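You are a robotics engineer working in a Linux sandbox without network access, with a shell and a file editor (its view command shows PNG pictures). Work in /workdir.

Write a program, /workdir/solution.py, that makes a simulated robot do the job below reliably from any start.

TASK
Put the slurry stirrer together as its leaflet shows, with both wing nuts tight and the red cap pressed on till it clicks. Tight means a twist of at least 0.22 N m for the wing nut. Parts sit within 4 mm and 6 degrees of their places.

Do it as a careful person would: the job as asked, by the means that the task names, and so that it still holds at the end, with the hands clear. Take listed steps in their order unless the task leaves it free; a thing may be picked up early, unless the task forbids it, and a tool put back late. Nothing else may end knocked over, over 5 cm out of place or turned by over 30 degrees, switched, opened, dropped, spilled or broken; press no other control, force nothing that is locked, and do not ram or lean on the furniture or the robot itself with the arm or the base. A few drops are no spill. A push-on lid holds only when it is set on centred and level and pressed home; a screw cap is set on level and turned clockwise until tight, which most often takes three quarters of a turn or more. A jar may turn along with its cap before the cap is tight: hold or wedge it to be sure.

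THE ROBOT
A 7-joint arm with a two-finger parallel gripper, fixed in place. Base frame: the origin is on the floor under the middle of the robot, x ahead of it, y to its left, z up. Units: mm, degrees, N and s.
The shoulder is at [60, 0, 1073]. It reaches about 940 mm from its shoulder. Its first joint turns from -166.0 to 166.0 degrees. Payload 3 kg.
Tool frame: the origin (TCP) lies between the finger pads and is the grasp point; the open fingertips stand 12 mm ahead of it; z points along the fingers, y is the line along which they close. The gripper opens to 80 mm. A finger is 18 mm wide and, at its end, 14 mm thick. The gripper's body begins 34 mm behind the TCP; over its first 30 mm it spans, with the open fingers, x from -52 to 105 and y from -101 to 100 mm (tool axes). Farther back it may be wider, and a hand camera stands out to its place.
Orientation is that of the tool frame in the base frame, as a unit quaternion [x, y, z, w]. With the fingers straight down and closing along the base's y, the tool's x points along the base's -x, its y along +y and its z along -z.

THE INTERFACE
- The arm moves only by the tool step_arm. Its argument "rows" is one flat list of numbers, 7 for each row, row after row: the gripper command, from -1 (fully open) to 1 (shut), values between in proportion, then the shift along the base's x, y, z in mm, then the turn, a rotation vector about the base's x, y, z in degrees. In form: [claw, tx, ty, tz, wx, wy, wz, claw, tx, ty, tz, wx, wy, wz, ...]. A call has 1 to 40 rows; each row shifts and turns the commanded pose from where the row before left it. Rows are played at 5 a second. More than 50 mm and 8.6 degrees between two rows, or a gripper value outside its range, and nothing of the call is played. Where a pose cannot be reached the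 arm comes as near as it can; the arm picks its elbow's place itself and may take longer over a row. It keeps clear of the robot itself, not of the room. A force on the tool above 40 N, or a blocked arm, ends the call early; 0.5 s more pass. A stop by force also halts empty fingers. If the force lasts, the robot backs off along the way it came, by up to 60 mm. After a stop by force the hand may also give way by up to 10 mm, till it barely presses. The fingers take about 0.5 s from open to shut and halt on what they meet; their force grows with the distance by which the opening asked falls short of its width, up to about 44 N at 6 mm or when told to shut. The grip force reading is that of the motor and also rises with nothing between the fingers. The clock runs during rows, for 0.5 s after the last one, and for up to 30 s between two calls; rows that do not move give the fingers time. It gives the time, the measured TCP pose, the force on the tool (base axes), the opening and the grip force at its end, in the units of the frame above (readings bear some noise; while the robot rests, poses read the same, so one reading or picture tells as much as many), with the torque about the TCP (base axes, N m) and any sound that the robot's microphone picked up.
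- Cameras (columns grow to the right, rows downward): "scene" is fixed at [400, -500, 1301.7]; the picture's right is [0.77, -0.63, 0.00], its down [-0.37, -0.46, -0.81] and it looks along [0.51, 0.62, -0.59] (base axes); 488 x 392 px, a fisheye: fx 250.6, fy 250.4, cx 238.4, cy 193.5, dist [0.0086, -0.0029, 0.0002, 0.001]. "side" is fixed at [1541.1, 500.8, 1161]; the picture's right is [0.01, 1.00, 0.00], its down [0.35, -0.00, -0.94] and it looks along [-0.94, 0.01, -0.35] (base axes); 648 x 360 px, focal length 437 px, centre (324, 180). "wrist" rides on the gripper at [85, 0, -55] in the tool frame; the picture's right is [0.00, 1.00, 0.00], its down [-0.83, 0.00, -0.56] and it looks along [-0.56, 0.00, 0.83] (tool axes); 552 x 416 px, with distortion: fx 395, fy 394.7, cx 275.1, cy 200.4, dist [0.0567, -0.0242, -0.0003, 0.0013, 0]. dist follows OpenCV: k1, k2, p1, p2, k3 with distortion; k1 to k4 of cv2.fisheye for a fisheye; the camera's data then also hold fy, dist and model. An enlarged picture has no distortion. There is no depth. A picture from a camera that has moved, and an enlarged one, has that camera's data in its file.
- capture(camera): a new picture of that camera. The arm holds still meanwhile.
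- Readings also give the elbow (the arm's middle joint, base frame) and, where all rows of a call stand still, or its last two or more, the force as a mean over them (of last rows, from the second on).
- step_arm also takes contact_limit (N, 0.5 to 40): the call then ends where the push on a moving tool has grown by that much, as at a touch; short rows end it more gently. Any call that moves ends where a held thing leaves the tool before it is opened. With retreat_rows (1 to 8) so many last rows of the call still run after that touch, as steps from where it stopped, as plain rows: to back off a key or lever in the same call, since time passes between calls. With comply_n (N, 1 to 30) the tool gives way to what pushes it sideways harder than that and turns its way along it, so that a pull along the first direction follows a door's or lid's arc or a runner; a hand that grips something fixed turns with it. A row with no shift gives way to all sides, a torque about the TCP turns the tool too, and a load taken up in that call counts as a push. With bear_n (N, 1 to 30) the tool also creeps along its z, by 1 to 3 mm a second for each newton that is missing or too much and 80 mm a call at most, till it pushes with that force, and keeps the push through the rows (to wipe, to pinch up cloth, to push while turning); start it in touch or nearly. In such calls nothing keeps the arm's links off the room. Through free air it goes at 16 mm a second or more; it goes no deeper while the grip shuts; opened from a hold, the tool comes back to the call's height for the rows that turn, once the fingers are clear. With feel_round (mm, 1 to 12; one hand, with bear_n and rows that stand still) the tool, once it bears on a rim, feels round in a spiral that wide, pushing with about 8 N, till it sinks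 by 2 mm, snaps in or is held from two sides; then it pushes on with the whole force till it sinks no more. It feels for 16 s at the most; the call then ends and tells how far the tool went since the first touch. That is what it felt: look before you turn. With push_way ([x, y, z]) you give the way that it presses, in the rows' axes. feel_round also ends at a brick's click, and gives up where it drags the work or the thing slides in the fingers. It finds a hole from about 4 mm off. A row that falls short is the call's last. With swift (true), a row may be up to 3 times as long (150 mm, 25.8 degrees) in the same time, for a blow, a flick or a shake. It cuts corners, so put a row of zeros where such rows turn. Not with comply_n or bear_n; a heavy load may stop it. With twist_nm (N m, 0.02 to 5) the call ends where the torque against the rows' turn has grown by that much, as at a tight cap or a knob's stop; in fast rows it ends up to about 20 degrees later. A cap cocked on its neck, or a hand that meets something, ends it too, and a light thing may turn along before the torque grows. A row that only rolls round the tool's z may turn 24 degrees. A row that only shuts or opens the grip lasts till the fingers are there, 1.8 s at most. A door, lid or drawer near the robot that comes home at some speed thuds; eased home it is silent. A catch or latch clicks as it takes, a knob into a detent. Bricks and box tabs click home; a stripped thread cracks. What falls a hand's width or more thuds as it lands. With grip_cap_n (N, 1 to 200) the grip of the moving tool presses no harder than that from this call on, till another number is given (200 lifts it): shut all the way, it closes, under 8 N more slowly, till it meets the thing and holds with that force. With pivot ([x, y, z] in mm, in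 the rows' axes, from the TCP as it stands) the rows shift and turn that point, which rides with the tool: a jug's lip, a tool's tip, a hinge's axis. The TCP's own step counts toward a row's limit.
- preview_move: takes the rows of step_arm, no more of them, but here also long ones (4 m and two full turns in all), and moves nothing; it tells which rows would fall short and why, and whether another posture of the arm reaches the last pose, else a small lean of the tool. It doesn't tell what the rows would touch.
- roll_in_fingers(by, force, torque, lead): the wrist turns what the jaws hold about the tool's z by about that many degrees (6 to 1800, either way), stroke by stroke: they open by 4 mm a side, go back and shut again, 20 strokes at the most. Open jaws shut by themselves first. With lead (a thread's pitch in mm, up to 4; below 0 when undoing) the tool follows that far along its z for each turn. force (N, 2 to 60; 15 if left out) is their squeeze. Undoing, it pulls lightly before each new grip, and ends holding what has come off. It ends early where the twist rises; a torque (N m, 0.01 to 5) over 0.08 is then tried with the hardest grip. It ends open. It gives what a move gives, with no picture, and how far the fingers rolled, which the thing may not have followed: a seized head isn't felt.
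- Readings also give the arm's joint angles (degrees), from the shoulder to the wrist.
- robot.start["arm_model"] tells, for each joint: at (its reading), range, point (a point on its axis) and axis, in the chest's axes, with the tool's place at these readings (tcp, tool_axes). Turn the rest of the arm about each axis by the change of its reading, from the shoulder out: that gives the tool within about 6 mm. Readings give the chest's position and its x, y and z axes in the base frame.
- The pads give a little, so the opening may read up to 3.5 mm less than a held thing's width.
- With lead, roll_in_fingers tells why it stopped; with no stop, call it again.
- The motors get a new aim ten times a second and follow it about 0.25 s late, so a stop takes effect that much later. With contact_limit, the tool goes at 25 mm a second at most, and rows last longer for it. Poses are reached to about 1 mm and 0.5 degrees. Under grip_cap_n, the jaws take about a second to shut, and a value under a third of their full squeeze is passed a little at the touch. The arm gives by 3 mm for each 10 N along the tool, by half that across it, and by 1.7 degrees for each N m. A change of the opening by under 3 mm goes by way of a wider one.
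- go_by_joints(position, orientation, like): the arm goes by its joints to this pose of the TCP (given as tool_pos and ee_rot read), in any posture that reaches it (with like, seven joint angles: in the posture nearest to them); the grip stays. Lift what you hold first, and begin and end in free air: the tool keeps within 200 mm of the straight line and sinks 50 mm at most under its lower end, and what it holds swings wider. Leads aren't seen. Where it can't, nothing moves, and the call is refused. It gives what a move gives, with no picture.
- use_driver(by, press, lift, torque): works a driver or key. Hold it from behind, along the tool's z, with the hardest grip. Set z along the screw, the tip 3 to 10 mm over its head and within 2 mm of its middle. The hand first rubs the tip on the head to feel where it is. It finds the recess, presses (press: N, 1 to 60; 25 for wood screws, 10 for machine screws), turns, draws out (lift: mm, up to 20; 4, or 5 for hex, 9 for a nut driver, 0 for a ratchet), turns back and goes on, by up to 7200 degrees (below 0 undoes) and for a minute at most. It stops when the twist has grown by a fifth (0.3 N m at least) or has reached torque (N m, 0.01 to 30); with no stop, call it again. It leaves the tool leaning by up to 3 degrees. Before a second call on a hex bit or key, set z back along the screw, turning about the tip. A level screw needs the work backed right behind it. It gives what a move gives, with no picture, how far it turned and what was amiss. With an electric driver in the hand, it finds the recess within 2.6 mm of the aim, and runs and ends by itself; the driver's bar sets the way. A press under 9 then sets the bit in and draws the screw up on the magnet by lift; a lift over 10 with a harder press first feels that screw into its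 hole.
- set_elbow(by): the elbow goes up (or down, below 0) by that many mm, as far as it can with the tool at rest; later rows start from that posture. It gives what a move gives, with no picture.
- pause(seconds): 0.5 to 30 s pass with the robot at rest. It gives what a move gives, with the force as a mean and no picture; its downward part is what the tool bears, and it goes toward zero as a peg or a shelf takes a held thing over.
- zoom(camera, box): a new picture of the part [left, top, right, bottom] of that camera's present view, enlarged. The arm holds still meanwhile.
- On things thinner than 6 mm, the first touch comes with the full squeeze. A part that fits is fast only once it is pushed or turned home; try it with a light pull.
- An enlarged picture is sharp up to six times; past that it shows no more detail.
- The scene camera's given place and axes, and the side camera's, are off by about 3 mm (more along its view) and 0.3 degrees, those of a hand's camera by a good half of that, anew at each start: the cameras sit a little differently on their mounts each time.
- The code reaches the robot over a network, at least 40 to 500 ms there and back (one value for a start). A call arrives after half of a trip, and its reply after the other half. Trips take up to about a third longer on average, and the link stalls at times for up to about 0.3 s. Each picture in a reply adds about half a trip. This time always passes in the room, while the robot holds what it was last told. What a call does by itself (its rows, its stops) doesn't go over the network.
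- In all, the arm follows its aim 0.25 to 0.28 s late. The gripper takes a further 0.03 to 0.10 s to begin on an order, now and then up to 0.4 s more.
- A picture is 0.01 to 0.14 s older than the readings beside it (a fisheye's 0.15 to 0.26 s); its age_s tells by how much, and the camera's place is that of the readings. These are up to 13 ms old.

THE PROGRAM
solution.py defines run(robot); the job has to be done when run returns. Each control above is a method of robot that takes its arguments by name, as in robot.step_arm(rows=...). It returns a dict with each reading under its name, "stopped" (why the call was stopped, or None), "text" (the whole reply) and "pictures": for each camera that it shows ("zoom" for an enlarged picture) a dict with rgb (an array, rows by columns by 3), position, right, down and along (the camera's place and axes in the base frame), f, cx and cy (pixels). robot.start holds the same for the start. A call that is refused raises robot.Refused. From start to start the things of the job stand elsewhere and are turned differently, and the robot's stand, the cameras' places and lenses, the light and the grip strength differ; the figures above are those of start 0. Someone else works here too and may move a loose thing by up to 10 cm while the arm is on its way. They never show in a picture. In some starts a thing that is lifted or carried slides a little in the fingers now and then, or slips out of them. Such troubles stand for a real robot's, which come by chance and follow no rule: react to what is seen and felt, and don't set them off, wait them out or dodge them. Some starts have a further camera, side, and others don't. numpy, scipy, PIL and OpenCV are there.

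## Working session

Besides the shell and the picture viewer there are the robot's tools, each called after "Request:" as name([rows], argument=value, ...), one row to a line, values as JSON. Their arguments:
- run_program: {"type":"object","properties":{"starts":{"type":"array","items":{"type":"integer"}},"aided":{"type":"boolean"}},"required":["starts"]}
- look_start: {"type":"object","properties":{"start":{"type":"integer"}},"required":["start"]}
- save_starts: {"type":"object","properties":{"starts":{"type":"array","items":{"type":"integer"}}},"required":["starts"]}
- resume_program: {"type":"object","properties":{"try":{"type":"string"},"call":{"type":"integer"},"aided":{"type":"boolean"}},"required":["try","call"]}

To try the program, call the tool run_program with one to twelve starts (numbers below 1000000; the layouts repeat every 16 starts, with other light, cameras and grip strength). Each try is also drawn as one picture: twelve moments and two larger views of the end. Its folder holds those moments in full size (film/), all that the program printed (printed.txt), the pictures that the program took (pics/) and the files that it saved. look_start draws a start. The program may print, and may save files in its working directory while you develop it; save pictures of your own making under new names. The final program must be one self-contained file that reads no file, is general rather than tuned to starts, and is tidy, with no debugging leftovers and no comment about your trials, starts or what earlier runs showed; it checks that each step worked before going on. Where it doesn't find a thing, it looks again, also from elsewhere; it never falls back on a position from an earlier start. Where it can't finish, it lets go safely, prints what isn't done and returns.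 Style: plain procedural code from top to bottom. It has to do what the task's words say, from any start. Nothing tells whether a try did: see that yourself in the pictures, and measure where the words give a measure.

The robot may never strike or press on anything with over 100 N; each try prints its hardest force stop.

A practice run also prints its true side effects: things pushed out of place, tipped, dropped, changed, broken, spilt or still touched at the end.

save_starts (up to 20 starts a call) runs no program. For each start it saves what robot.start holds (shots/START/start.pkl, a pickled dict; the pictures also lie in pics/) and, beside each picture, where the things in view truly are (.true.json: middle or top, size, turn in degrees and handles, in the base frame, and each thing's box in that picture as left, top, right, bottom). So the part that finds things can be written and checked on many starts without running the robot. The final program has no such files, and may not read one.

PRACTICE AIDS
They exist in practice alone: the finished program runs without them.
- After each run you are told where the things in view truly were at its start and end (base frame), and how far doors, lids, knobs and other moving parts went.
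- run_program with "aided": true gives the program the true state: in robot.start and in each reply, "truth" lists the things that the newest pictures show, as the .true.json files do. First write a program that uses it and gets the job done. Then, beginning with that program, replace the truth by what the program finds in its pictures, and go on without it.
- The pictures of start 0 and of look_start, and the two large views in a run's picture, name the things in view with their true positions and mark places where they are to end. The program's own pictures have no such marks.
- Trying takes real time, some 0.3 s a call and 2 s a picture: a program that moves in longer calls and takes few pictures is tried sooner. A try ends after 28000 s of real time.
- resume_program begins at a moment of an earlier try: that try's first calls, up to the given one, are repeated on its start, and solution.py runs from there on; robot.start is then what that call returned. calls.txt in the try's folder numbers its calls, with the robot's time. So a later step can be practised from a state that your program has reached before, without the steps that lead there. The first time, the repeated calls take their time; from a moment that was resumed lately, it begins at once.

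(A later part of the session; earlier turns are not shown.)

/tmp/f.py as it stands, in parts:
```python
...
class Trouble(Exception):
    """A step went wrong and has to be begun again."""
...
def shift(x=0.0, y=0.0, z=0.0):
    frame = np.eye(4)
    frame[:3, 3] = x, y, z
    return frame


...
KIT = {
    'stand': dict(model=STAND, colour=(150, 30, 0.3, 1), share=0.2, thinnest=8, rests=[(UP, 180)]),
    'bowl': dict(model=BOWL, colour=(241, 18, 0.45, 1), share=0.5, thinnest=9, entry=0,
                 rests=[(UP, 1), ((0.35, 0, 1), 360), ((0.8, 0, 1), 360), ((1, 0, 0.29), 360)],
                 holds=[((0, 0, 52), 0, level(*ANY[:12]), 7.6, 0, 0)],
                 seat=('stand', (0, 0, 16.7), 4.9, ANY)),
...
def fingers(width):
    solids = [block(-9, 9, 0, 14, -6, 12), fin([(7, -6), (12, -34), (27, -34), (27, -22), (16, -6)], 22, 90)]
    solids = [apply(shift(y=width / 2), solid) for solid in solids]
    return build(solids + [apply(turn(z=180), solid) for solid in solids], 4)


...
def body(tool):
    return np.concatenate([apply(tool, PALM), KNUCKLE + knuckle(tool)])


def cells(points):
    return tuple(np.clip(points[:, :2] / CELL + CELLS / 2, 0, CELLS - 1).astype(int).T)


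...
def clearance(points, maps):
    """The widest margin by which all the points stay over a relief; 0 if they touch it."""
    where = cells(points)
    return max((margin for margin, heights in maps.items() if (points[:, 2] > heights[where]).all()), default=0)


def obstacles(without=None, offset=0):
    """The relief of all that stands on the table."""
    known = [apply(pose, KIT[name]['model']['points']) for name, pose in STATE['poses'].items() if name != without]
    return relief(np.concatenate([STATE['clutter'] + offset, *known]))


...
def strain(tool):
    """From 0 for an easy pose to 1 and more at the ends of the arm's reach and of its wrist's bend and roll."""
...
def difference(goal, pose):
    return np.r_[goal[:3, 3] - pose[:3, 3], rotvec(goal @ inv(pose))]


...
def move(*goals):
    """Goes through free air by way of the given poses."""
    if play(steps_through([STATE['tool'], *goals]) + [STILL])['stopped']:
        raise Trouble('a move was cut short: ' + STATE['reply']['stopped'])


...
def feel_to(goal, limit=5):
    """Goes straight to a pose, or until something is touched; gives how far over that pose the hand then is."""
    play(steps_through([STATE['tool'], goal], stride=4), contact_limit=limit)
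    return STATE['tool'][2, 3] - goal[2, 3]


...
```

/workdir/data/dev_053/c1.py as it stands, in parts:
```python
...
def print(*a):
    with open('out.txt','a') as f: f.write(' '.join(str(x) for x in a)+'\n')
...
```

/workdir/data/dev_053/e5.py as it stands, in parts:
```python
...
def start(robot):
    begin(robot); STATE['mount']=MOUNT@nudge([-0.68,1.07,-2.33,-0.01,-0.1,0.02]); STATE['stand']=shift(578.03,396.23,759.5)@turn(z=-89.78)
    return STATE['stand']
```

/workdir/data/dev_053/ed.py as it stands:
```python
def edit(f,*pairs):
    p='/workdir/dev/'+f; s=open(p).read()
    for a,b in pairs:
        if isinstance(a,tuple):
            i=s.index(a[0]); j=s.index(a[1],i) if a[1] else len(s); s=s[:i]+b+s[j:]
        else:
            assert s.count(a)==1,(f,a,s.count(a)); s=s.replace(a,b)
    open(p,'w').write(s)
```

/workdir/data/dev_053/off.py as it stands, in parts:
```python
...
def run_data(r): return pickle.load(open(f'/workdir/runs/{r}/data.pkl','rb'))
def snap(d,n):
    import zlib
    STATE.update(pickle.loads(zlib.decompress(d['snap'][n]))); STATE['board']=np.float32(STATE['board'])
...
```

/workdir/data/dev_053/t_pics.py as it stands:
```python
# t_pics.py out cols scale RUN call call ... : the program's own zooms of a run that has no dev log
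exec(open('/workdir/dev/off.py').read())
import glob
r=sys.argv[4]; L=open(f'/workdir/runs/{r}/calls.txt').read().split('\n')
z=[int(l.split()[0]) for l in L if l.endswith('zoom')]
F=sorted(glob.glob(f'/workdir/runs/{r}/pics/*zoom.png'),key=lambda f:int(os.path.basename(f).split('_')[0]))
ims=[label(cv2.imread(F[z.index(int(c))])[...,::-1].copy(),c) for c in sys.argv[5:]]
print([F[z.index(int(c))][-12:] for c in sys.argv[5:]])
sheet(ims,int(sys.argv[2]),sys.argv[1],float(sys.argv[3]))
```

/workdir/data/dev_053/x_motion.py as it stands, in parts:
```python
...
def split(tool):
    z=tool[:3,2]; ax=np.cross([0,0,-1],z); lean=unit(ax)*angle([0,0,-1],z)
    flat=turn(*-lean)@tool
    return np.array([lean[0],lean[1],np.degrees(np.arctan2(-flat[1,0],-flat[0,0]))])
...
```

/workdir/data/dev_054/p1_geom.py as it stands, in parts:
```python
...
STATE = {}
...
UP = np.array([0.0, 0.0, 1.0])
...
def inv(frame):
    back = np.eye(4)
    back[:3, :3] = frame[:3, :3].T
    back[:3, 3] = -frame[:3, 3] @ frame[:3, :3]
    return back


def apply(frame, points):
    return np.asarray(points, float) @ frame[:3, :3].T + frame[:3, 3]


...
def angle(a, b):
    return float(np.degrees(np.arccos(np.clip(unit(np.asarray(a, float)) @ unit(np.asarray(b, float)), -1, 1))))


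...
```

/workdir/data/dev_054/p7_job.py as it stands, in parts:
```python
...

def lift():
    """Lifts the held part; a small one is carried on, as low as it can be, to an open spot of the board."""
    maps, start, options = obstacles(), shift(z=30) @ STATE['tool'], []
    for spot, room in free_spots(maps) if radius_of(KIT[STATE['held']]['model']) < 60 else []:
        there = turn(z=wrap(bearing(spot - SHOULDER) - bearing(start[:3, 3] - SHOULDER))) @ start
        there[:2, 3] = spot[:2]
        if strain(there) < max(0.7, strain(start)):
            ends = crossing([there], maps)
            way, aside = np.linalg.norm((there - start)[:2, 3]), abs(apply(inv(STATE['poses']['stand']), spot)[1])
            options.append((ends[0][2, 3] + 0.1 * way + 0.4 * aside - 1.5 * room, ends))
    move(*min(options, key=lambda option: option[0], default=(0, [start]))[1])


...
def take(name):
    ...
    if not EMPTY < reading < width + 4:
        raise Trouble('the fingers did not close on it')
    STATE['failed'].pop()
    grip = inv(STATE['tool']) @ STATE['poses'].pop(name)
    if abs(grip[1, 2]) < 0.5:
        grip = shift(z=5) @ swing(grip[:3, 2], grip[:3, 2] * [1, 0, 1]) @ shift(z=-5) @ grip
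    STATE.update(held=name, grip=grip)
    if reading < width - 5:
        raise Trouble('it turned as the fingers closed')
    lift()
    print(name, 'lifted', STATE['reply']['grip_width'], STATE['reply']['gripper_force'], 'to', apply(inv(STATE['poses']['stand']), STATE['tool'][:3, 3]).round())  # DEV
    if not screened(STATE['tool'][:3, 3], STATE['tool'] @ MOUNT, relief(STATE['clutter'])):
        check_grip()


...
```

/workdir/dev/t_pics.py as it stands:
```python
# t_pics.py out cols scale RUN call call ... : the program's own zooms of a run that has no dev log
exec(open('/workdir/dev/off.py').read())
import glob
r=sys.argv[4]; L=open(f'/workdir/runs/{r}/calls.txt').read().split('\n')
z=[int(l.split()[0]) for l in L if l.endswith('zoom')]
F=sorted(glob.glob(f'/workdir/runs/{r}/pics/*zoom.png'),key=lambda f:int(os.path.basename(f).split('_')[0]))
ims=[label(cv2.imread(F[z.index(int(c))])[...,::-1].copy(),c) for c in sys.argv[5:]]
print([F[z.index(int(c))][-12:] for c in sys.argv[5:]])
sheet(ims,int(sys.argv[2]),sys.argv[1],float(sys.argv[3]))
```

View /workdir/runs/054_start507/film.png

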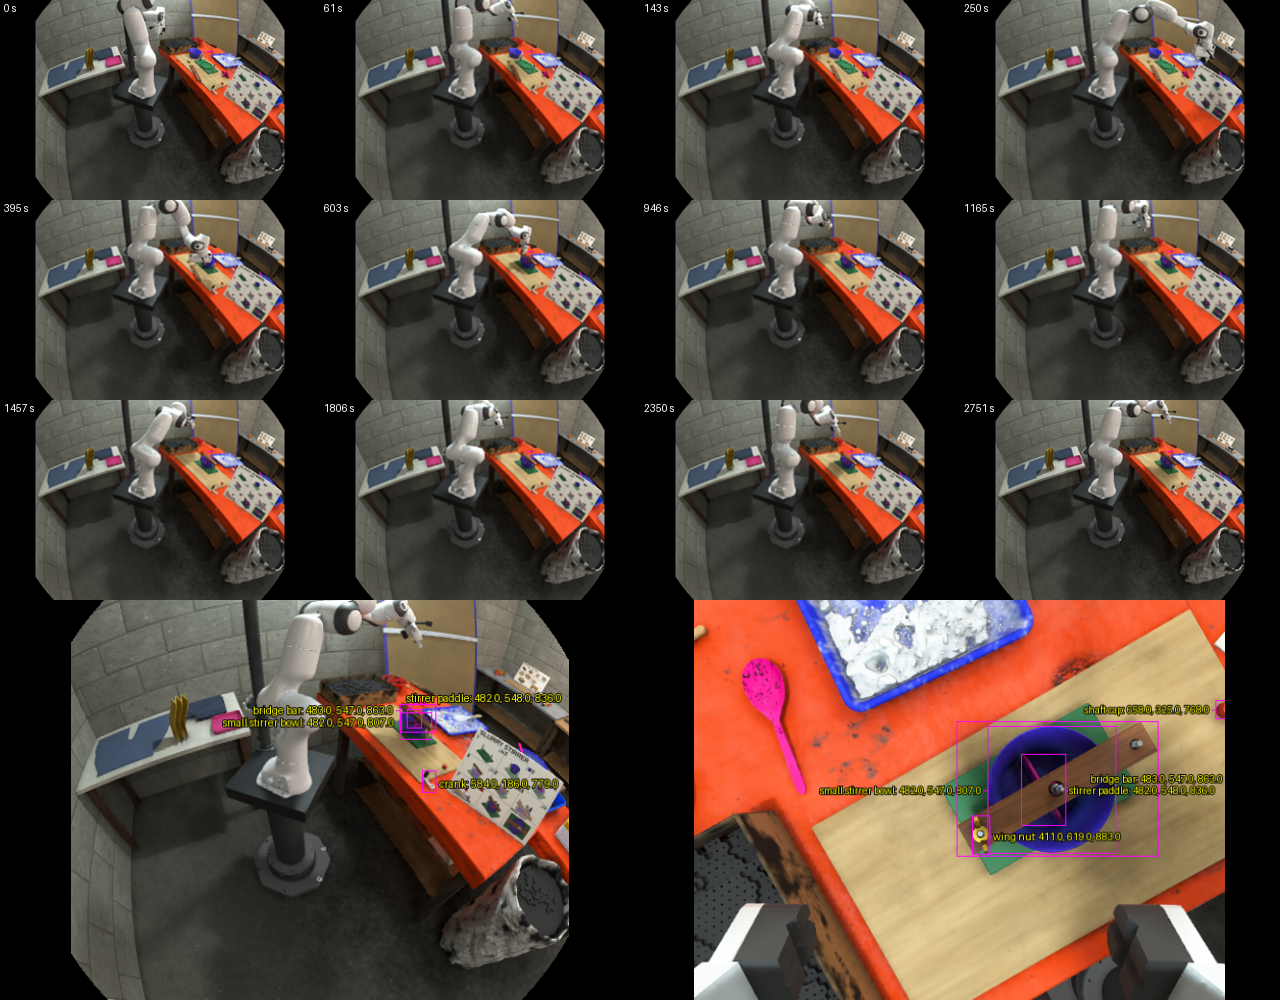

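```bash
cd /workdir; python3 dev/t_pics.py a.png 3 0.75 054_start507 337 358 364 366 370 376; cat dev/x_run.py; cat dev/mk.sh
```

```text
['381_zoom.png', '403_zoom.png', '409_zoom.png', '411_zoom.png', '415_zoom.png', '422_zoom.png']

_run=run
def run(robot):
    try: _run(Logged(robot))
    finally:
        for t in STATE.get('reply',{}).get('truth') or []: print(t)
        dump()
#!/bin/sh
# builds solution.py for development: dev/mk.sh [extra files]
cd /workdir; cat dev/p1_geom.py dev/p2_kit.py dev/p3_fit.py dev/p4_arm.py dev/p5_find.py $(ls dev/p6_*.py dev/p7_*.py 2>/dev/null) dev/x_log.py "$@" > solution.py; python3 -c "exec(open('solution.py').read())"
```

View /workdir/v/a.png

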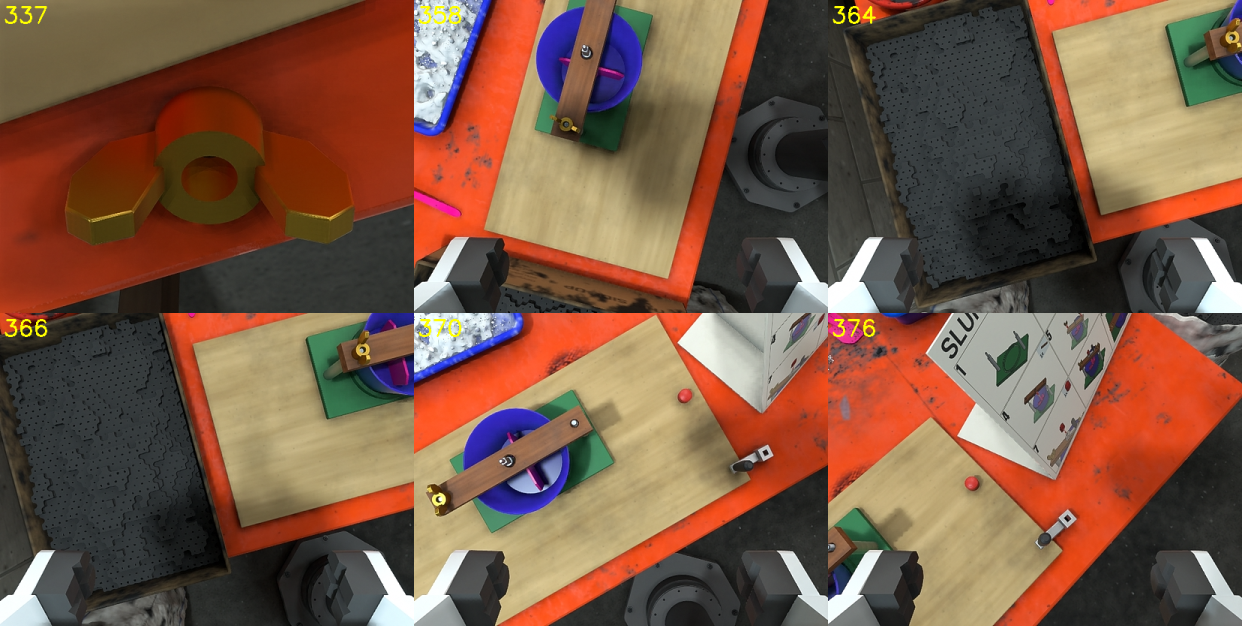

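```bash
cd /workdir; cat > solution.py <<'E'
def run(robot):
    print(robot.start['text'][:900])
    for t in robot.start.get('truth') or []:
        if 'nut' in str(t): print(str(t)[:250])
E
```

```text
(no output)
```

Request:
resume_program(try="054_start507", call=343, aided=true)

```text
start 507: the program ran to its end; ended at 687 s after 0 calls; force stops 0; side effects: stir nut on the floor; picture: runs/055_start507/film.png
truly, at the start (base frame, mm): small stirrer bowl middle [330.0, 707.0, 795.0], turned -45.0 degrees; stirrer paddle middle [692.0, 471.0, 820.0], turned 137.0 degrees; bridge bar middle [386.0, 373.0, 766.0], turned -62.0 degrees; crank middle [584.0, 187.0, 780.0], turned 131.0 degrees; wing nut middle [293.0, 534.0, 772.0], turned 163.0 degrees; wing nut middle [170.0, 530.0, 763.0], turned 114.0 degrees; shaft cap middle [658.0, 325.0, 768.0], turned -20.0 degrees
truly, at the end (base frame, mm): small stirrer bowl middle [482.0, 547.0, 807.0], turned 46.0 degrees; stirrer paddle middle [482.0, 548.0, 836.0], turned 45.0 degrees; bridge bar middle [483.0, 547.0, 863.0], turned -45.0 degrees; crank middle [584.0, 186.0, 779.0], turned 131.0 degrees; wing nut middle [411.0, 619.0, 883.0], turned -147.0 degrees; wing nut middle [270.0, 414.0, 19.0], turned 118.0 degrees; shaft cap middle [658.0, 325.0, 768.0], turned -20.0 degrees; plywood work board middle [448.0, 511.0, 754.0], turned -45.0 degrees; stirrer stand middle [483.0, 546.0, 819.0], turned -45.0 degrees; low brown carton middle [112.0, 854.0, 797.0], turned 135.0 degrees; pink serving spoon middle [471.0, 926.0, 757.0], turned 33.0 degrees; red basin middle [311.0, 1096.0, 791.0], turned 135.0 degrees
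time_s: 687.1
tool_pos: [280.5, 650.7, 818.8]
ee_rot: [0.987, 0.158, -0.007, 0.009]
ft_force: [1.5, -2.6, -2.8]
ft_torque: [0.19, 0.13, 0.0]
grip_width: 0.0
gripper_force: 19.0
joint angles: [87.5, 45.5, -19.1, 91.9, 19.1, 47.2, -137.9]
elbow: [100.4, 279.4, 1237.0]
joints allow a turn about the tool's z of: [280.0, -110.0]
chest position: [0.2, -0.1, 1073.0]
chest axes: [[1.0, -0.0002, -0.0001], [0.0002, 1.0, 0.0004], [0.0001, -0.0004, 1.0]]
heard: thud
stopped in row 8: the held thing left the tool; the commanded pose is now the measured one
{'name': 'wing nut', 'centre': [411.0, 619.0, 883.0], 'size': [42.0, 18.0, 26.0], 'yaw': -147.0, 'tilt': 0, 'foot_top_z': [870.0, 896.0]}
{'name': 'wing nut', 'centre': [312.0, 426.0, 31.0], 'size': [42.0, 18.0, 26.0], 'yaw': 70.0, 'tilt': 167, 'foot_top_z': [13.0, 48.0]}
```

```bash
cd /workdir; cp data/final_054.py solution.py; sed -n 60,90p dev/p2_kit.py; grep -h -B3 -A1 "> a held\|left the\|leaves" runs/04[0-9]*/out.txt runs/05*/out.txt 2>/dev/null | head -60 | cut -c1-200
```

```text
                      rests=[(UP, 180), ((0.3, 1, 0), 360), ((-0.3, 1, 0), 360), ((0, 0.9, -0.5), 360), (-UP, 180)],
                      holds=[((0, 0, 19), 2, level(0), 42, 20, 0), ((0, 0, 13), 2, level(0), 42, 20, 12),
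                             ((0, 0, 19), 2, level(-15, 15), 42, 0, 20), ((0, 0, 11.5), 2, [UP], 23, 0, 40),
                             ((0, 0, 6.5), 17, [UP], 13, 0, 40)]
                      + [((x, 0, 19), 7, level(90), 5, 20, 35) for x in (-17, 17)]
                      + [((0, 0, 8), 7, level(90 + a), 18, 20, 8 + abs(a) / 2) for a in range(-45, 46, 15)],
                      seat=('stand', (-POST_X, 0, STUD_TOP), 2, ANY)),
    'crank': dict(model=CRANK, colour=(0, 180, 0, 0.22), share=0.3, thinnest=5,
                  rests=[(up, 360) for up in (UP, (-0.1, 1, 0), (-0.1, -1, 0), (0.45, 0, -0.9), (-1, 0, 0), (1, 0, 0))],
                  holds=[((0, 0, 8), 6, level(90), 21.8, 10, 0), ((0, 0, 12), 8, level(0), 21.8, 0, 15),
                         ((55, 0, 33), 3, level(*ANY[:12]), 19, 0, 40)],
                  seat=('paddle', (0, 0, 123), 24.5, (0,))),
    'cap': dict(model=CAP, colour=(0, 8, 0.42, 1), share=0.6, thinnest=5, rests=[(UP, 1), (-UP, 1), ((0, 1, 0), 360)],
                holds=[((0, 0, 9), 7, level(*ANY[:12]), 22, 10, 0)],
                seat=('paddle', (0, 0, 123), 7.5, ANY)),
}
KIT['second nut'] = dict(KIT['first nut'], entry=90, seat=('stand', (POST_X, 0, STUD_TOP), 2, ANY))
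ORDER = ('bowl', 'paddle', 'bar', 'first nut', 'second nut', 'crank', 'cap')
  95  168 bowl grasp width 7.70 of 7.60 force 16.00 [-0.2, 0.9, 1.0]
  97  170 bowl lifted 7.70 16.20 to [-223.    6.   82.]
  98  170 bowl in hand [-0.08  0.24 -2.09  0.21 -1.6   0.24] score 0.45
  99  174    > stopped in row 7: the held thing left the tool; the commanded pose is now the measured one |  [1.8, -1.0, 4.4] 0.00
  99  174 The bowl: it slipped out of the fingers.
--
 145  265 bowl grasp width 7.40 of 7.60 force 19.50 [0.0, 0.2, -0.9]
 147  267 bowl lifted 7.50 19.90 to [-222.    7.   83.]
 148  267 bowl in hand [-0.57 -1.03  0.76  0.29 -0.08 -0.38] score 0.52
 149  272    > stopped in row 14: the held thing left the tool; the commanded pose is now the measured one |  [-1.2, -0.2, 0.1] 0.10
 149  272 The bowl: it slipped out of the fingers.
--
 295  532 first nut before the grasp [-0.02  0.06 -0.93  0.1  -0.33 -0.39] score 0.55
 298  538 first nut reached, off by [-0.34  0.47 -0.93  0.36  0.25  0.17] [-0.6, -0.1, -0.2]
 299  540 first nut grasp width 41.50 of 42 force 13.40 [-0.2, -0.2, -1.1]
 301  544    > stopped in row 5: the held thing left the tool; the commanded pose is now the measured one |  [-0.1, 0.5, -0.5] 0.10
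 301  544 The first nut: it slipped out of the fingers.
--
 463  815 second nut before the grasp [-0.12  0.17  0.13  0.08 -0.41 -0.1 ] score 0.62
 465  820 second nut reached, off by [ 0.48  0.06  0.83  0.13 -0.02 -0.03] [0.0, 0.2, 0.0]
 466  822 second nut grasp width 17.70 of 18 force 12.60 [0.1, -0.2, -0.3]
 468  825    > stopped in row 6: the held thing left the tool; the commanded pose is now the measured one |  [0.6, 0.5, -0.3] 0.00
 468  825 The second nut: it slipped out of the fingers.
--
 257  453 first nut reached, off by [-0.14 -0.62 -0.56  0.16 -0.14 -0.17] [-0.3, 0.1, 1.4]
 258  454    > stopped in row 2: the force on the tool changed by as much as was asked; the commanded pose now lies on the row's line, as far along as the tool got |  [0.1, -0.4, 1.8] 55.70
 259  455 first nut grasp width 40.60 of 42 force 13.70 [-1.5, -0.4, 0.2]
 261  459    > stopped in row 7: the held thing left the tool; the commanded pose is now the measured one | : thud [-0.7, 0.9, 0.0] 0.00
 261  459 The first nut: it slipped out of the fingers.
--
 157  280 bar grasp width 38.00 of 38 force 14.30 [-0.5, -0.5, 0.2]
 159  282 bar lifted 27.70 0.10 to [  83. -211.   46.]
 160  282 bar in hand [ 6.26  0.41 29.04 -0.62  0.5   0.97] score 0.53
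 161  284    > stopped in row 1: the held thing left the tool; the commanded pose is now the measured one |  [-0.9, -0.5, 1.9] 0.00
 161  284 The bar: it slipped out of the fingers.
--
 251  432 first nut before the grasp [-0.39  0.75 -0.37  0.67  0.3   0.31] score 0.60
 253  436 first nut reached, off by [-0.04 -0.41  1.33  0.33  0.1   0.19] [-0.6, -0.2, -0.1]
 254  438 first nut grasp width 41.60 of 42 force 14.80 [-0.2, 0.6, 0.2]
 256  441    > stopped in row 7: the held thing left the tool; the commanded pose is now the measured one |  [0.0, -0.3, 0.3] 0.00
 256  441 The first nut: it slipped out of the fingers.
--
 301  523 first nut reached, off by [-0.08 -0.03 -0.95  0.02  0.06 -0.  ] [-0.3, 0.3, 0.9]
 302  524    > stopped in row 2: the force on the tool changed by as much as was asked; the commanded pose now lies on the row's line, as far along as the tool got |  [-0.1, -0.8, 0.6] 55.60
 303  526 first nut grasp width 40.60 of 42 force 13.60 [0.2, -0.4, -0.8]
 305  529    > stopped in row 4: the held thing left the tool; the commanded pose is now the measured one |  [-0.2, -0.5, -1.9] 0.00
 305  529 The first nut: it slipped out of the fingers.
--
  81  691 first nut grasp width 41.60 of 42 force 14.60 [-0.1, 0.1, 0.8]
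  83  694 first nut lifted 41.20 23.20 to [-215. -121.   65.]
  84  694 first nut in hand [ 0.16 -0.04 -0.46  0.62  0.1   0.26] score 0.59
  85  699    > stopped in row 19: the held thing left the tool; the commanded pose is now the measured one | : thud [0.9, 0.1, -0.2] 0.00
  85  699 The first nut: it slipped out of the fingers.
--
 210  381 first nut grasp width 41.10 of 42 force 12.70 [0.6, 0.2, 0.5]
 212  384 first nut lifted 41.20 25.30 to [-223.  -46.   80.]
 213  384 first nut in hand [ 0.32 -0.63 -0.49  0.07  0.18  0.08] score 0.54
 214  388    > stopped in row 12: the held thing left the tool; the commanded pose is now the measured one | : thud [0.1, -1.0, 0.8] 0.10
 214  388 The first nut: it slipped out of the fingers.
--
```

```bash
cd /workdir; cat dev/x_log.py; cat > dev/t_slips.py <<'E'
import glob,re
for f in sorted(glob.glob('/workdir/runs/0[3-5]*/out.txt')):
    L=open(f).read().split('\n')
    for i,l in enumerate(L):
        m=re.search(r'The (.*): it slipped out',l)
        if not m: continue
        name=m[1]
        g=[x for x in L[:i] if name+' grasp width' in x]; lf=[x for x in L[max(0,i-6):i] if ' lifted ' in x]
        row=re.search(r'row (\d+)',L[i-1]); fd=[x for x in L[i:] if 'find '+name in x and float(x.split()[-1])>0.36]
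        print(f.split('/')[-2],name,'call',l.split()[0],'w',g[-1].split('width')[1][:12] if g else None,'row',row and row[1],'thud' in L[i-1],'after lift' if lf else 'in lift',fd[0].split(name)[1][:28] if fd else None)
E
python3 dev/t_slips.py | grep nut | head -70
```

```text
# ---- development logging
import zlib, base64, pickle, sys, time as _time, builtins
np.set_printoptions(suppress=True,precision=2,linewidth=200)
LOG=[]; SEEN={}; CAP_CALLS=1400; JOINTS=[]
SNAP={}
def print(*a):
    if str(a[0]).startswith(('DONE','The ')) or (len(a)>1 and isinstance(a[1],str) and a[1]=='hold'): SNAP[STATE['robot'].n]=pickle.dumps({k:(np.float16(v) if k=='board' else v) for k,v in STATE.items() if k not in('robot','reply')})
    with open('out.txt','a') as f: f.write('%4d %4.0f '%(getattr(STATE.get('robot'),'n',0),STATE.get('reply',{}).get('time_s',0))+' '.join(('%.2f'%x if isinstance(x,(float,np.floating)) else str(x)) for x in a)+'\n')
class Logged:
    def __init__(s,robot):
        s.robot=robot; s.start=robot.start; s.n=0
        if 'wrist' not in (s.start.get('pictures') or {}): s.start=dict(s.start,pictures=robot.capture(camera='wrist')['pictures'])
    def __getattr__(s,n):
        if n!='Refused': s.n+=1
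        if s.n>CAP_CALLS: raise RuntimeError('dev: too many calls')
        return getattr(s.robot,n)
    def step_arm(s,**k):
        if s.n>CAP_CALLS: raise RuntimeError('dev: too many calls')
        s.n+=1; r=s.robot.step_arm(**k); JOINTS.append((s.n,r['time_s'],r['tool_pos'],r['joint angles'],r['elbow'],r['grip_width'],STATE['held'])); return r
    def zoom(s,**k):
        s.n+=1; r=s.robot.zoom(**k); p=r['pictures']['zoom']
        for t in r.get('truth') or []: SEEN[(t['name'],round(t['centre'][0]/15),round(t['centre'][1]/15))]=t
        f=sys._getframe(1); names=[]
        while f and len(names)<6: names.append(f.f_code.co_name); f=f.f_back
        LOG.append(dict(tag=tuple(n for n in names[1:] if not n.startswith('<')),png=cv2.imencode('.jpg',p['rgb'],[cv2.IMWRITE_JPEG_QUALITY,97,cv2.IMWRITE_JPEG_SAMPLING_FACTOR,cv2.IMWRITE_JPEG_SAMPLING_FACTOR_444])[1],pic={a:b for a,b in p.items() if a!='rgb'},jaws=STATE['reply']['grip_width'],t=STATE['reply']['time_s'],truth=r.get('truth'),
            state={k:(dict(STATE[k]) if isinstance(STATE.get(k),dict) else STATE.get(k)) for k in ('poses','seats','held','grip','mount','floor','gains')},n=s.n))
        return r
def dump():
    pickle.dump(dict(snap={k:zlib.compress(v) for k,v in SNAP.items()},joints=JOINTS,log=LOG,seen=list(SEEN.values()),state={k:v for k,v in STATE.items() if k not in('robot','reply')}),open('data.pkl','wb'))Traceback (most recent call last):
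  File "/workdir/dev/t_slips.py", line 9, in <module>
    row=re.search(r'row (\d+)',L[i-1]); fd=[x for x in L[i:] if 'find '+name in x and float(x.split()[-1])>0.36]
                                                                                      ~~~~~^^^^^^^^^^^^^^^
ValueError: could not convert string to float: 'False'
```

```bash
cd /workdir; cat > dev/t_slips.py <<'E'
exec(open('/workdir/dev/off.py').read())
import glob,re
for f in sorted(glob.glob('/workdir/runs/0[3-5]*/out.txt')):
    L=open(f).read().split('\n'); d=None
    for i,l in enumerate(L):
        m=re.search(r'The (.*): it slipped out',l)
        if not m: continue
        name=m[1]; n=int(l.split()[0])
        if name not in sys.argv[1].split(','): continue
        try: d=d or run_data(f.split('/')[-2])
        except Exception: continue
        if 'joints' not in d or 'snap' not in d: continue
        J={j[0]:j for j in d['joints']}
        if n not in J: continue
        prev=max(k for k in J if k<n)
        g=[x for x in L[:i] if name+' grasp width' in x]; lf=[x for x in L[max(0,i-6):i] if ' lifted ' in x]
        row=re.search(r'row (\d+)',L[i-1])
        nx=[int(x.split()[0]) for x in L[i:] if name+' hold' in x]
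        if not nx or nx[0] not in d['snap']: print(f.split('/')[-2],name,'not found again'); continue
        snap(d,nx[0]); P=STATE['poses'][name]; S=STATE['poses']['stand']; loc=lambda p: apply(inv(S),np.array(p)).round().astype(int)
        a,b,c=loc(J[prev][2]),loc(J[n][2]),loc(P[:3,3])
        t=np.clip((c-a)[:2]@(b-a)[:2]/max((b-a)[:2]@(b-a)[:2],1),0,1)
        print(f.split('/')[-2],name[:6],'w',g[-1].split('width')[1][:5] if g else None,'row',row and row[1],'T' if 'thud' in L[i-1] else '-','later' if lf else 'lift ',a,b,'->',c,'off path %.0f'%np.linalg.norm((a+(b-a)*t-c)[:2]),'tilt %.0f'%angle(P[:3,2],UP))
E
python3 dev/t_slips.py "first nut,second nut" | head -70
```

```text
031_start64 first  w  41.8 row None T later [-225  -48   67] [-135    0  165] -> [-157  -11    0] off path 1 tilt 0
031_start64 first  w  41.6 row None - lift  [-152 -143   20] [-216 -119   66] -> [-181 -133    0] off path 1 tilt 0
031_start66 second w  17.0 row None T later [-220 -118   58] [ -27 -132  157] -> [ -34 -127   -1] off path 4 tilt 0
031_start68 first  w  41.5 row 7 - lift  [ 120 -209   21] [ 225 -105   63] -> [ 173 -161    9] off path 3 tilt 90
031_start70 first  w  41.5 row None - lift  [-151 -214   21] [-193 -113   65] -> [-180 -152    0] off path 3 tilt 0
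031_start70 second w  41.8 row None T later [-217 -121   66] [108 -78 165] -> [106 -88   0] off path 10 tilt 1
031_start71 first  w  41.5 row None T later [-218 -109   59] [-218 -110  169] -> [-217 -110    0] off path 1 tilt 1
031_start71 second w  41.4 row None - lift  [-222 -237   12] [-222 -108   57] -> [-222 -147    0] off path 0 tilt 1
035_start108 first  w  41.3 row None T later [-222  -39  109] [-222  -38  140] -> [-223  -36   -1] off path 2 tilt 0
035_start98 second w  17.9 row None T later [143   4 135] [101   0 161] -> [ 149 -105    8] off path 109 tilt 90
035_start98 second w  40.5 row 21 - later [223 -94  59] [ -61 -149   75] -> [  27 -164   13] off path 31 tilt 118
035_start98 second w  41.5 row 7 - lift  [  18 -174   18] [ -88 -119   94] -> [  35 -154    8] off path 26 tilt 90
035_start98 second nut not found again
041_start210 first  w  41.5 row 5 - lift  [-184 -138   20] [-225  -80   80] -> [-195 -108    0] off path 8 tilt 0
041_start210 second w  17.7 row 6 - lift  [-247 -205   16] [-219 -119   61] -> [-223 -209   15] off path 24 tilt 134
046_start209 first  w  40.6 row 7 T lift  [-329 -111    5] [-222  -41  110] -> [-262    1    8] off path 57 tilt 90
046_start223 first  w  41.6 row 7 - lift  [-107 -232   16] [-212 -125   59] -> [-149 -222   -1] off path 23 tilt 90
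046_start223 first nut not found again
047_start223 first  w  41.6 row 19 T later [-216 -121   65] [-216 -119  157] -> [-199 -161   25] off path 43 tilt 179
050_start314 first  w  41.1 row 12 T later [-223  -45   80] [-139    0  139] -> [-212  -46    9] off path 6 tilt 90
052_start1006 second w  41.6 row 19 T later [-216 -122   56] [-216 -122  148] -> [-218 -109    5] off path 13 tilt 38
052_start1011 first  w  41.8 row 8 - lift  [ -80 -230   14] [-171 -104   74] -> [ -83 -226   -8] off path 0 tilt 13
052_start1020 second w  41.8 row 8 T later [-220  -45   69] [-221  -45  142] -> [-219  -46    0] off path 1 tilt 0
```

```bash
cd /workdir; python3 - <<'E'
exec(open('dev/ed.py').read())
edit('p7_job.py',
('''def lift():
    """Lifts the held part; a small one is carried on, as low as it can be, to an open spot of the board."""
    maps, start, options = obstacles(), shift(z=30) @ STATE['tool'], []
''','''def draw_in():
    """Brings a held part that lay by the table's edge in over the board, barely lifted, as far as the way is clear."""
    maps, tool, inward = obstacles(), STATE['tool'], STATE['poses']['stand'][:3, 1]
    part = apply(tool @ STATE['grip'], KIT[STATE['held']]['model']['points'])
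    load = np.concatenate([part, apply(tool, fingers(round(STATE['reply']['grip_width']))['points'])])
    rise, stroke = max(STATE['floor'] + 7 - load[:, 2].min(), 0) * UP, np.zeros(3)
    for step in (rise + length * inward for length in range(20, 80, 10)):
        goal = shift(*step) @ tool
        if clearance(load + step, maps) < 5 or clearance(body(goal), maps) < 9 or strain(goal) > 0.9:
            break
        stroke = step
    before, after = STATE['board'][cells(part)], STATE['board'][cells(part + stroke)]
    print('   draw in?', apply(inv(STATE['poses']['stand']), part.mean(0)).round(), stroke @ inward, rise[2], before.min(), before.mean(), after.mean())  # DEV
    if before.min() < 25 and after.mean() > before.mean() + 5:
        move(shift(*rise) @ tool)
        feel_to(shift(*stroke) @ tool, 6)
        print('   drawn in', difference(STATE['tool'], shift(*stroke) @ tool), STATE['reply']['stopped'], STATE['reply']['grip_width'])  # DEV


def lift():
    """Lifts the held part; a small one is carried on, as low as it can be, to an open spot of the board."""
    maps, start, options = obstacles(), shift(z=30) @ STATE['tool'], []
'''),
('''        raise Trouble('it turned as the fingers closed')
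    lift()
''','''        raise Trouble('it turned as the fingers closed')
    draw_in()
    lift()
'''))
E
python3 dev/mkfinal.py /tmp/f.py; dev/mk.sh dev/x_run.py
```

```text
/tmp/f.py 1596 lines
```

Request:
run_program(starts=[507,503,509,511,506,1004], aided=true)

```text
start 507: the program ran to its end; ended at 1334 s after 657 calls; force stops 0; side effects: none; picture: runs/056_start507/film.png
truly, at the start (base frame, mm): small stirrer bowl middle [330.0, 707.0, 795.0], turned -45.0 degrees; stirrer paddle middle [692.0, 471.0, 820.0], turned 137.0 degrees; bridge bar middle [386.0, 373.0, 766.0], turned -62.0 degrees; crank middle [584.0, 187.0, 780.0], turned 131.0 degrees; wing nut middle [293.0, 534.0, 772.0], turned 163.0 degrees; wing nut middle [170.0, 530.0, 763.0], turned 114.0 degrees; shaft cap middle [658.0, 325.0, 768.0], turned -20.0 degrees
truly, at the end (base frame, mm): small stirrer bowl middle [484.0, 548.0, 807.0], turned 45.0 degrees; stirrer paddle middle [483.0, 547.0, 836.0], turned 45.0 degrees; bridge bar middle [483.0, 548.0, 863.0], turned -45.0 degrees; crank middle [502.0, 527.0, 895.0], turned -46.0 degrees; wing nut middle [411.0, 619.0, 883.0], turned -103.0 degrees; wing nut middle [555.0, 475.0, 883.0], turned 48.0 degrees; shaft cap middle [483.0, 547.0, 898.0], turned 164.0 degrees; stirrer stand middle [483.0, 547.0, 819.0], turned -45.0 degrees; plywood work board middle [448.0, 511.0, 754.0], turned -45.0 degrees

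start 503: the program ran to its end; ended at 830 s after 500 calls; force stops 0; side effects: none; picture: runs/056_start503/film.png
truly, at the start (base frame, mm): small stirrer bowl middle [330.0, 636.0, 795.0], turned -45.0 degrees; stirrer paddle middle [683.0, 402.0, 820.0], turned -134.0 degrees; bridge bar middle [377.0, 370.0, 766.0], turned -43.0 degrees; crank middle [625.0, 308.0, 782.0], turned 73.0 degrees; wing nut middle [213.0, 421.0, 763.0], turned 165.0 degrees; wing nut middle [159.0, 467.0, 763.0], turned -165.0 degrees; shaft cap middle [348.0, 283.0, 759.0], turned 175.0 degrees; plywood work board middle [448.0, 441.0, 754.0], turned -45.0 degrees; stirrer stand middle [483.0, 476.0, 819.0], turned -45.0 degrees
truly, at the end (base frame, mm): small stirrer bowl middle [483.0, 476.0, 807.0], turned 38.0 degrees; stirrer paddle middle [482.0, 475.0, 836.0], turned 135.0 degrees; bridge bar middle [482.0, 476.0, 863.0], turned -45.0 degrees; crank middle [502.0, 457.0, 895.0], turned -44.0 degrees; wing nut middle [411.0, 548.0, 883.0], turned 122.0 degrees; wing nut middle [554.0, 403.0, 883.0], turned -134.0 degrees; shaft cap middle [482.0, 475.0, 898.0], turned -116.0 degrees; stirrer stand middle [483.0, 475.0, 819.0], turned -45.0 degrees; plywood work board middle [448.0, 440.0, 754.0], turned -45.0 degrees

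start 509: the program ran to its end; ended at 985 s after 485 calls; force stops 0; side effects: none; picture: runs/056_start509/film.png
truly, at the start (base frame, mm): small stirrer bowl middle [188.0, 636.0, 795.0], turned -45.0 degrees; stirrer paddle middle [598.0, 415.0, 817.0], turned -76.0 degrees; bridge bar middle [235.0, 370.0, 766.0], turned -43.0 degrees; crank middle [424.0, 260.0, 782.0], turned -55.0 degrees; wing nut middle [83.0, 386.0, 763.0], turned -32.0 degrees; wing nut middle [206.0, 261.0, 763.0], turned -42.0 degrees; shaft cap middle [404.0, 161.0, 768.0], turned -50.0 degrees; low brown carton middle [-30.0, 783.0, 797.0], turned 135.0 degrees
truly, at the end (base frame, mm): small stirrer bowl middle [342.0, 476.0, 807.0], turned -30.0 degrees; stirrer paddle middle [341.0, 476.0, 836.0], turned -44.0 degrees; bridge bar middle [341.0, 476.0, 863.0], turned -45.0 degrees; crank middle [360.0, 457.0, 895.0], turned -45.0 degrees; wing nut middle [270.0, 549.0, 883.0], turned -155.0 degrees; wing nut middle [414.0, 404.0, 883.0], turned 61.0 degrees; shaft cap middle [341.0, 476.0, 898.0], turned 102.0 degrees; stirrer stand middle [342.0, 476.0, 819.0], turned -45.0 degrees; plywood work board middle [306.0, 441.0, 754.0], turned -45.0 degrees

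start 511: the program ran to its end; ended at 1064 s after 627 calls; force stops 0; side effects: none; picture: runs/056_start511/film.png
truly, at the start (base frame, mm): small stirrer bowl middle [325.0, 796.0, 795.0], turned -32.0 degrees; stirrer paddle middle [637.0, 501.0, 820.0], turned 42.0 degrees; bridge bar middle [376.0, 441.0, 766.0], turned -62.0 degrees; crank middle [438.0, 524.0, 782.0], turned -43.0 degrees; wing nut middle [111.0, 653.0, 763.0], turned 90.0 degrees; wing nut middle [247.0, 531.0, 765.0], turned -115.0 degrees; shaft cap middle [614.0, 353.0, 768.0], turned -134.0 degrees; plywood work board middle [448.0, 582.0, 754.0], turned -45.0 degrees
truly, at the end (base frame, mm): small stirrer bowl middle [482.0, 619.0, 807.0], turned -14.0 degrees; stirrer paddle middle [482.0, 620.0, 836.0], turned 45.0 degrees; bridge bar middle [483.0, 618.0, 863.0], turned -44.0 degrees; crank middle [502.0, 601.0, 895.0], turned -44.0 degrees; wing nut middle [555.0, 546.0, 883.0], turned 64.0 degrees; wing nut middle [411.0, 689.0, 883.0], turned -89.0 degrees; shaft cap middle [482.0, 620.0, 898.0], turned 28.0 degrees; stirrer stand middle [483.0, 618.0, 819.0], turned -45.0 degrees; plywood work board middle [448.0, 582.0, 754.0], turned -45.0 degrees

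start 506: the program ran to its end; ended at 990 s after 518 calls; force stops 0; side effects: none; picture: runs/056_start506/film.png
truly, at the start (base frame, mm): small stirrer bowl middle [365.0, 742.0, 795.0], turned -45.0 degrees; stirrer paddle middle [693.0, 468.0, 820.0], turned -137.0 degrees; bridge bar middle [412.0, 476.0, 766.0], turned -43.0 degrees; crank middle [434.0, 320.0, 773.0], turned -29.0 degrees; wing nut middle [319.0, 616.0, 772.0], turned 42.0 degrees; shaft cap middle [363.0, 390.0, 759.0], turned 1.0 degrees; plywood work board middle [483.0, 547.0, 754.0], turned -45.0 degrees; stirrer stand middle [518.0, 582.0, 819.0], turned -45.0 degrees
truly, at the end (base frame, mm): small stirrer bowl middle [518.0, 583.0, 807.0], turned -30.0 degrees; stirrer paddle middle [517.0, 582.0, 836.0], turned 135.0 degrees; bridge bar middle [517.0, 581.0, 863.0], turned -45.0 degrees; crank middle [537.0, 564.0, 895.0], turned -45.0 degrees; wing nut middle [446.0, 654.0, 883.0], turned -46.0 degrees; wing nut middle [589.0, 510.0, 883.0], turned -133.0 degrees; shaft cap middle [517.0, 582.0, 898.0], turned -30.0 degrees; stirrer stand middle [518.0, 582.0, 819.0], turned -45.0 degrees; plywood work board middle [483.0, 547.0, 754.0], turned -45.0 degrees

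start 1004: the program ran to its end; ended at 885 s after 524 calls; force stops 0; side effects: none; picture: runs/056_start1004/film.png
truly, at the start (base frame, mm): small stirrer bowl middle [259.0, 778.0, 795.0], turned -45.0 degrees; stirrer paddle middle [582.0, 483.0, 820.0], turned -25.0 degrees; bridge bar middle [260.0, 460.0, 765.0], turned -43.0 degrees; crank middle [523.0, 356.0, 782.0], turned -143.0 degrees; wing nut middle [98.0, 695.0, 772.0], turned 38.0 degrees; wing nut middle [306.0, 515.0, 772.0], turned -2.0 degrees; shaft cap middle [381.0, 367.0, 768.0], turned 58.0 degrees; plywood work board middle [377.0, 582.0, 754.0], turned -45.0 degrees; stirrer stand middle [412.0, 617.0, 819.0], turned -45.0 degrees
truly, at the end (base frame, mm): small stirrer bowl middle [413.0, 618.0, 807.0], turned -29.0 degrees; stirrer paddle middle [412.0, 618.0, 836.0], turned -44.0 degrees; bridge bar middle [413.0, 618.0, 863.0], turned -45.0 degrees; crank middle [431.0, 599.0, 895.0], turned -44.0 degrees; wing nut middle [485.0, 545.0, 883.0], turned 59.0 degrees; wing nut middle [341.0, 690.0, 883.0], turned 75.0 degrees; shaft cap middle [412.0, 618.0, 898.0], turned -18.0 degrees; stirrer stand middle [413.0, 617.0, 819.0], turned -45.0 degrees; plywood work board middle [377.0, 582.0, 754.0], turned -45.0 degrees
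```

```bash
cd /workdir; cp data/final_054.py solution.py; for d in runs/056_*; do echo == $d; grep -E "draw in|drawn in|The |Stopping|Not done" $d/out.txt | cut -c1-150; done
```

```text
== runs/056_start1004
  91  165    draw in? [-222.    6.   30.] 50.00 7.55 14.00 74.41 49.25
 123  218    draw in? [215.  24.  27.] 70.00 8.54 43.59 83.70 25.33
 154  272    draw in? [   8. -220.    8.] 30.00 10.19 0.00 5.62 29.66
 156  275    drawn in [-0.27  0.54 -0.4   0.    0.    0.  ] None 39.10
 203  348    draw in? [  -3. -147.   10.] 0.00 7.97 56.00 71.88 71.88
 318  543    draw in? [-277. -167.   11.] 70.00 7.60 26.79 35.96 36.15
 464  783    draw in? [ 261. -112.   10.] 70.00 9.07 35.19 52.48 51.69
 495  844    draw in? [ 154. -201.    7.] 70.00 8.23 8.40 19.48 88.84
 497  850    drawn in [ 1.12 -0.92 -0.34  0.    0.    0.  ] None 21.10
 524  884 The stirrer is put together.
== runs/056_start503
 109  198    draw in? [-222.    5.   30.] 70.00 7.18 11.20 73.91 38.62
 140  248    draw in? [193.  88.  27.] 60.00 8.36 0.00 32.31 1.20
 172  303    draw in? [   0. -151.    6.] 0.00 8.57 43.59 66.75 66.75
 218  372    draw in? [-152. -231.    3.] 70.00 15.98 0.00 0.00 57.11
 220  377    drawn in [ 0.78 -0.18  1.    0.    0.    0.  ] None 41.50
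 328  555    draw in? [-223. -236.    2.] 70.00 16.36 0.00 0.02 51.91
 330  560    drawn in [ 0.07 -0.37  0.62 -0.07 -0.09 -0.  ] None 41.20
 438  734    draw in? [216. -12.  12.] 70.00 8.07 67.20 95.72 60.06
 471  791    draw in? [  42. -231.   -1.] 70.01 16.46 0.00 0.00 55.34
 473  796    drawn in [-0.13 -0.36 -0.48  0.    0.    0.  ] None 21.20
 500  830 The stirrer is put together.
== runs/056_start506
  95  196    draw in? [-222.    5.   30.] 40.00 7.35 12.79 75.44 56.75
 126  252    draw in? [204.  43.  27.] 40.00 8.42 22.40 74.58 36.65
 156  313    draw in? [   1. -150.    7.] 0.00 8.19 43.59 66.75 66.75
 202  393    draw in? [-165. -118.   11.] 40.00 7.54 77.19 97.94 136.39
 323  612    draw in? [-177. -246.   -1.] 70.00 16.52 0.00 0.00 40.31
 325  618    drawn in [ 1.52 -0.72 -0.94 -0.06  0.1   0.01] None 40.40
 348  675    draw in? [-156. -150.   11.] 70.00 7.26 51.99 66.55 135.19
 454  878    draw in? [ 133. -243.    3.] 70.00 16.12 0.00 0.00 43.12
 456  884    drawn in [-0.11 -0.68  0.06  0.    0.    0.  ] None 21.40
 488  944    draw in? [  28. -245.   -1.] 70.00 16.30 0.00 0.00 41.57
 490  950    drawn in [-2.01 -2.48 -0.22  0.    0.    0.  ] None 21.00
 518  989 The stirrer is put together.
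== runs/056_start507
 133  292    draw in? [-221.    5.   29.] 40.00 8.14 12.79 74.61 55.07
 161  346    draw in? [201.  94.  27.] 40.00 8.04 0.00 26.41 3.00
 192  407    draw in? [  55. -191.    7.] 20.00 7.67 0.00 27.06 45.04
 194  410    drawn in [ 0.15 -0.03  0.83  0.    0.    0.  ] None 37.50
 238  487    draw in? [-125. -143.   11.] 0.00 7.64 61.60 73.68 73.68
 342  685    draw in? [-209. -234.    2.] 70.00 16.46 0.00 0.00 52.72
 344  691    drawn in [ 0.99 -0.59 -0.65  0.    0.    0.  ] None 41.30
 452  898    draw in? [ 320. -183.   11.] 70.00 15.74 0.00 7.46 7.35
 483  962    draw in? [281. -32.   7.] 20.00 7.69 21.19 31.95 31.90
 487  973 The cap: it slipped out of the fingers.
 538 1085    draw in? [237. -17.  10.] 0.00 7.16 63.19 75.05 75.05
 556 1131 The cap: it is no longer where it was.
 607 1233    draw in? [ 170. -110.   11.] 20.00 7.91 93.99 106.07 125.88
 629 1290    draw in? [ 226. -110.    7.] 70.00 8.04 75.60 87.71 86.06
 657 1333 The stirrer is put together.
== runs/056_start509
  95  202    draw in? [-222.    6.   29.] 70.00 8.46 15.59 74.98 38.26
 126  260    draw in? [226. 130.  25.] 70.00 16.51 0.00 4.05 0.00
 157  326    draw in? [  -0. -150.    6.] 0.00 8.68 44.80 68.81 68.81
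 205  419    draw in? [-120. -247.    2.] 70.00 16.71 0.00 0.00 41.87
 207  425    drawn in [-0.1   0.21 -0.03  0.    0.   -0.16] None 41.30
 321  657    draw in? [  56. -248.    2.] 70.00 16.43 0.00 0.00 41.08
 323  663    drawn in [ 0.42  1.08 -0.85  0.    0.    0.  ] None 41.30
 429  876    draw in? [216. -97.  12.] 70.00 7.35 63.19 95.29 97.85
 457  938    draw in? [ 267. -180.    7.] 70.00 8.30 29.59 38.84 45.97
 485  983 The stirrer is put together.
== runs/056_start511
  96  178    draw in? [-238.   15.   30.] 30.00 7.26 0.00 62.01 49.25
 130  229    draw in? [192.  27.  27.] 30.00 8.11 39.20 89.48 61.87
 133  235 The paddle: it slipped out of the fingers.
 180  314    draw in? [191.  27.  27.] 30.00 8.08 51.99 89.16 62.10
 212  367    draw in? [  50. -200.    7.] 40.00 7.22 0.00 21.09 57.15
 214  371    drawn in [ 0.9   1.43 -0.33  0.29 -0.18 -0.02] None 37.50
 261  443    draw in? [-105. -228.    4.] 70.00 16.64 0.00 0.56 58.29
 263  448    drawn in [ 0.58 -0.17  1.05  0.31 -0.19  0.01] None 41.10
 379  633    draw in? [-288. -237.    3.] 0.00 15.52 0.00 0.00 0.00
 382  643 The second nut: it slipped out of the fingers.
 436  747    draw in? [201. -77.  15.] 0.00 6.60 95.20 110.91 110.91
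 460  802    draw in? [ 220. -127.   11.] 70.00 7.63 71.59 85.10 92.58
 572  979    draw in? [ 39. -96.  11.] 0.00 7.95 106.40 121.44 121.44
 603 1031    draw in? [281. -96.   8.] 60.00 7.91 19.60 31.59 33.10
 627 1064 The stirrer is put together.
```

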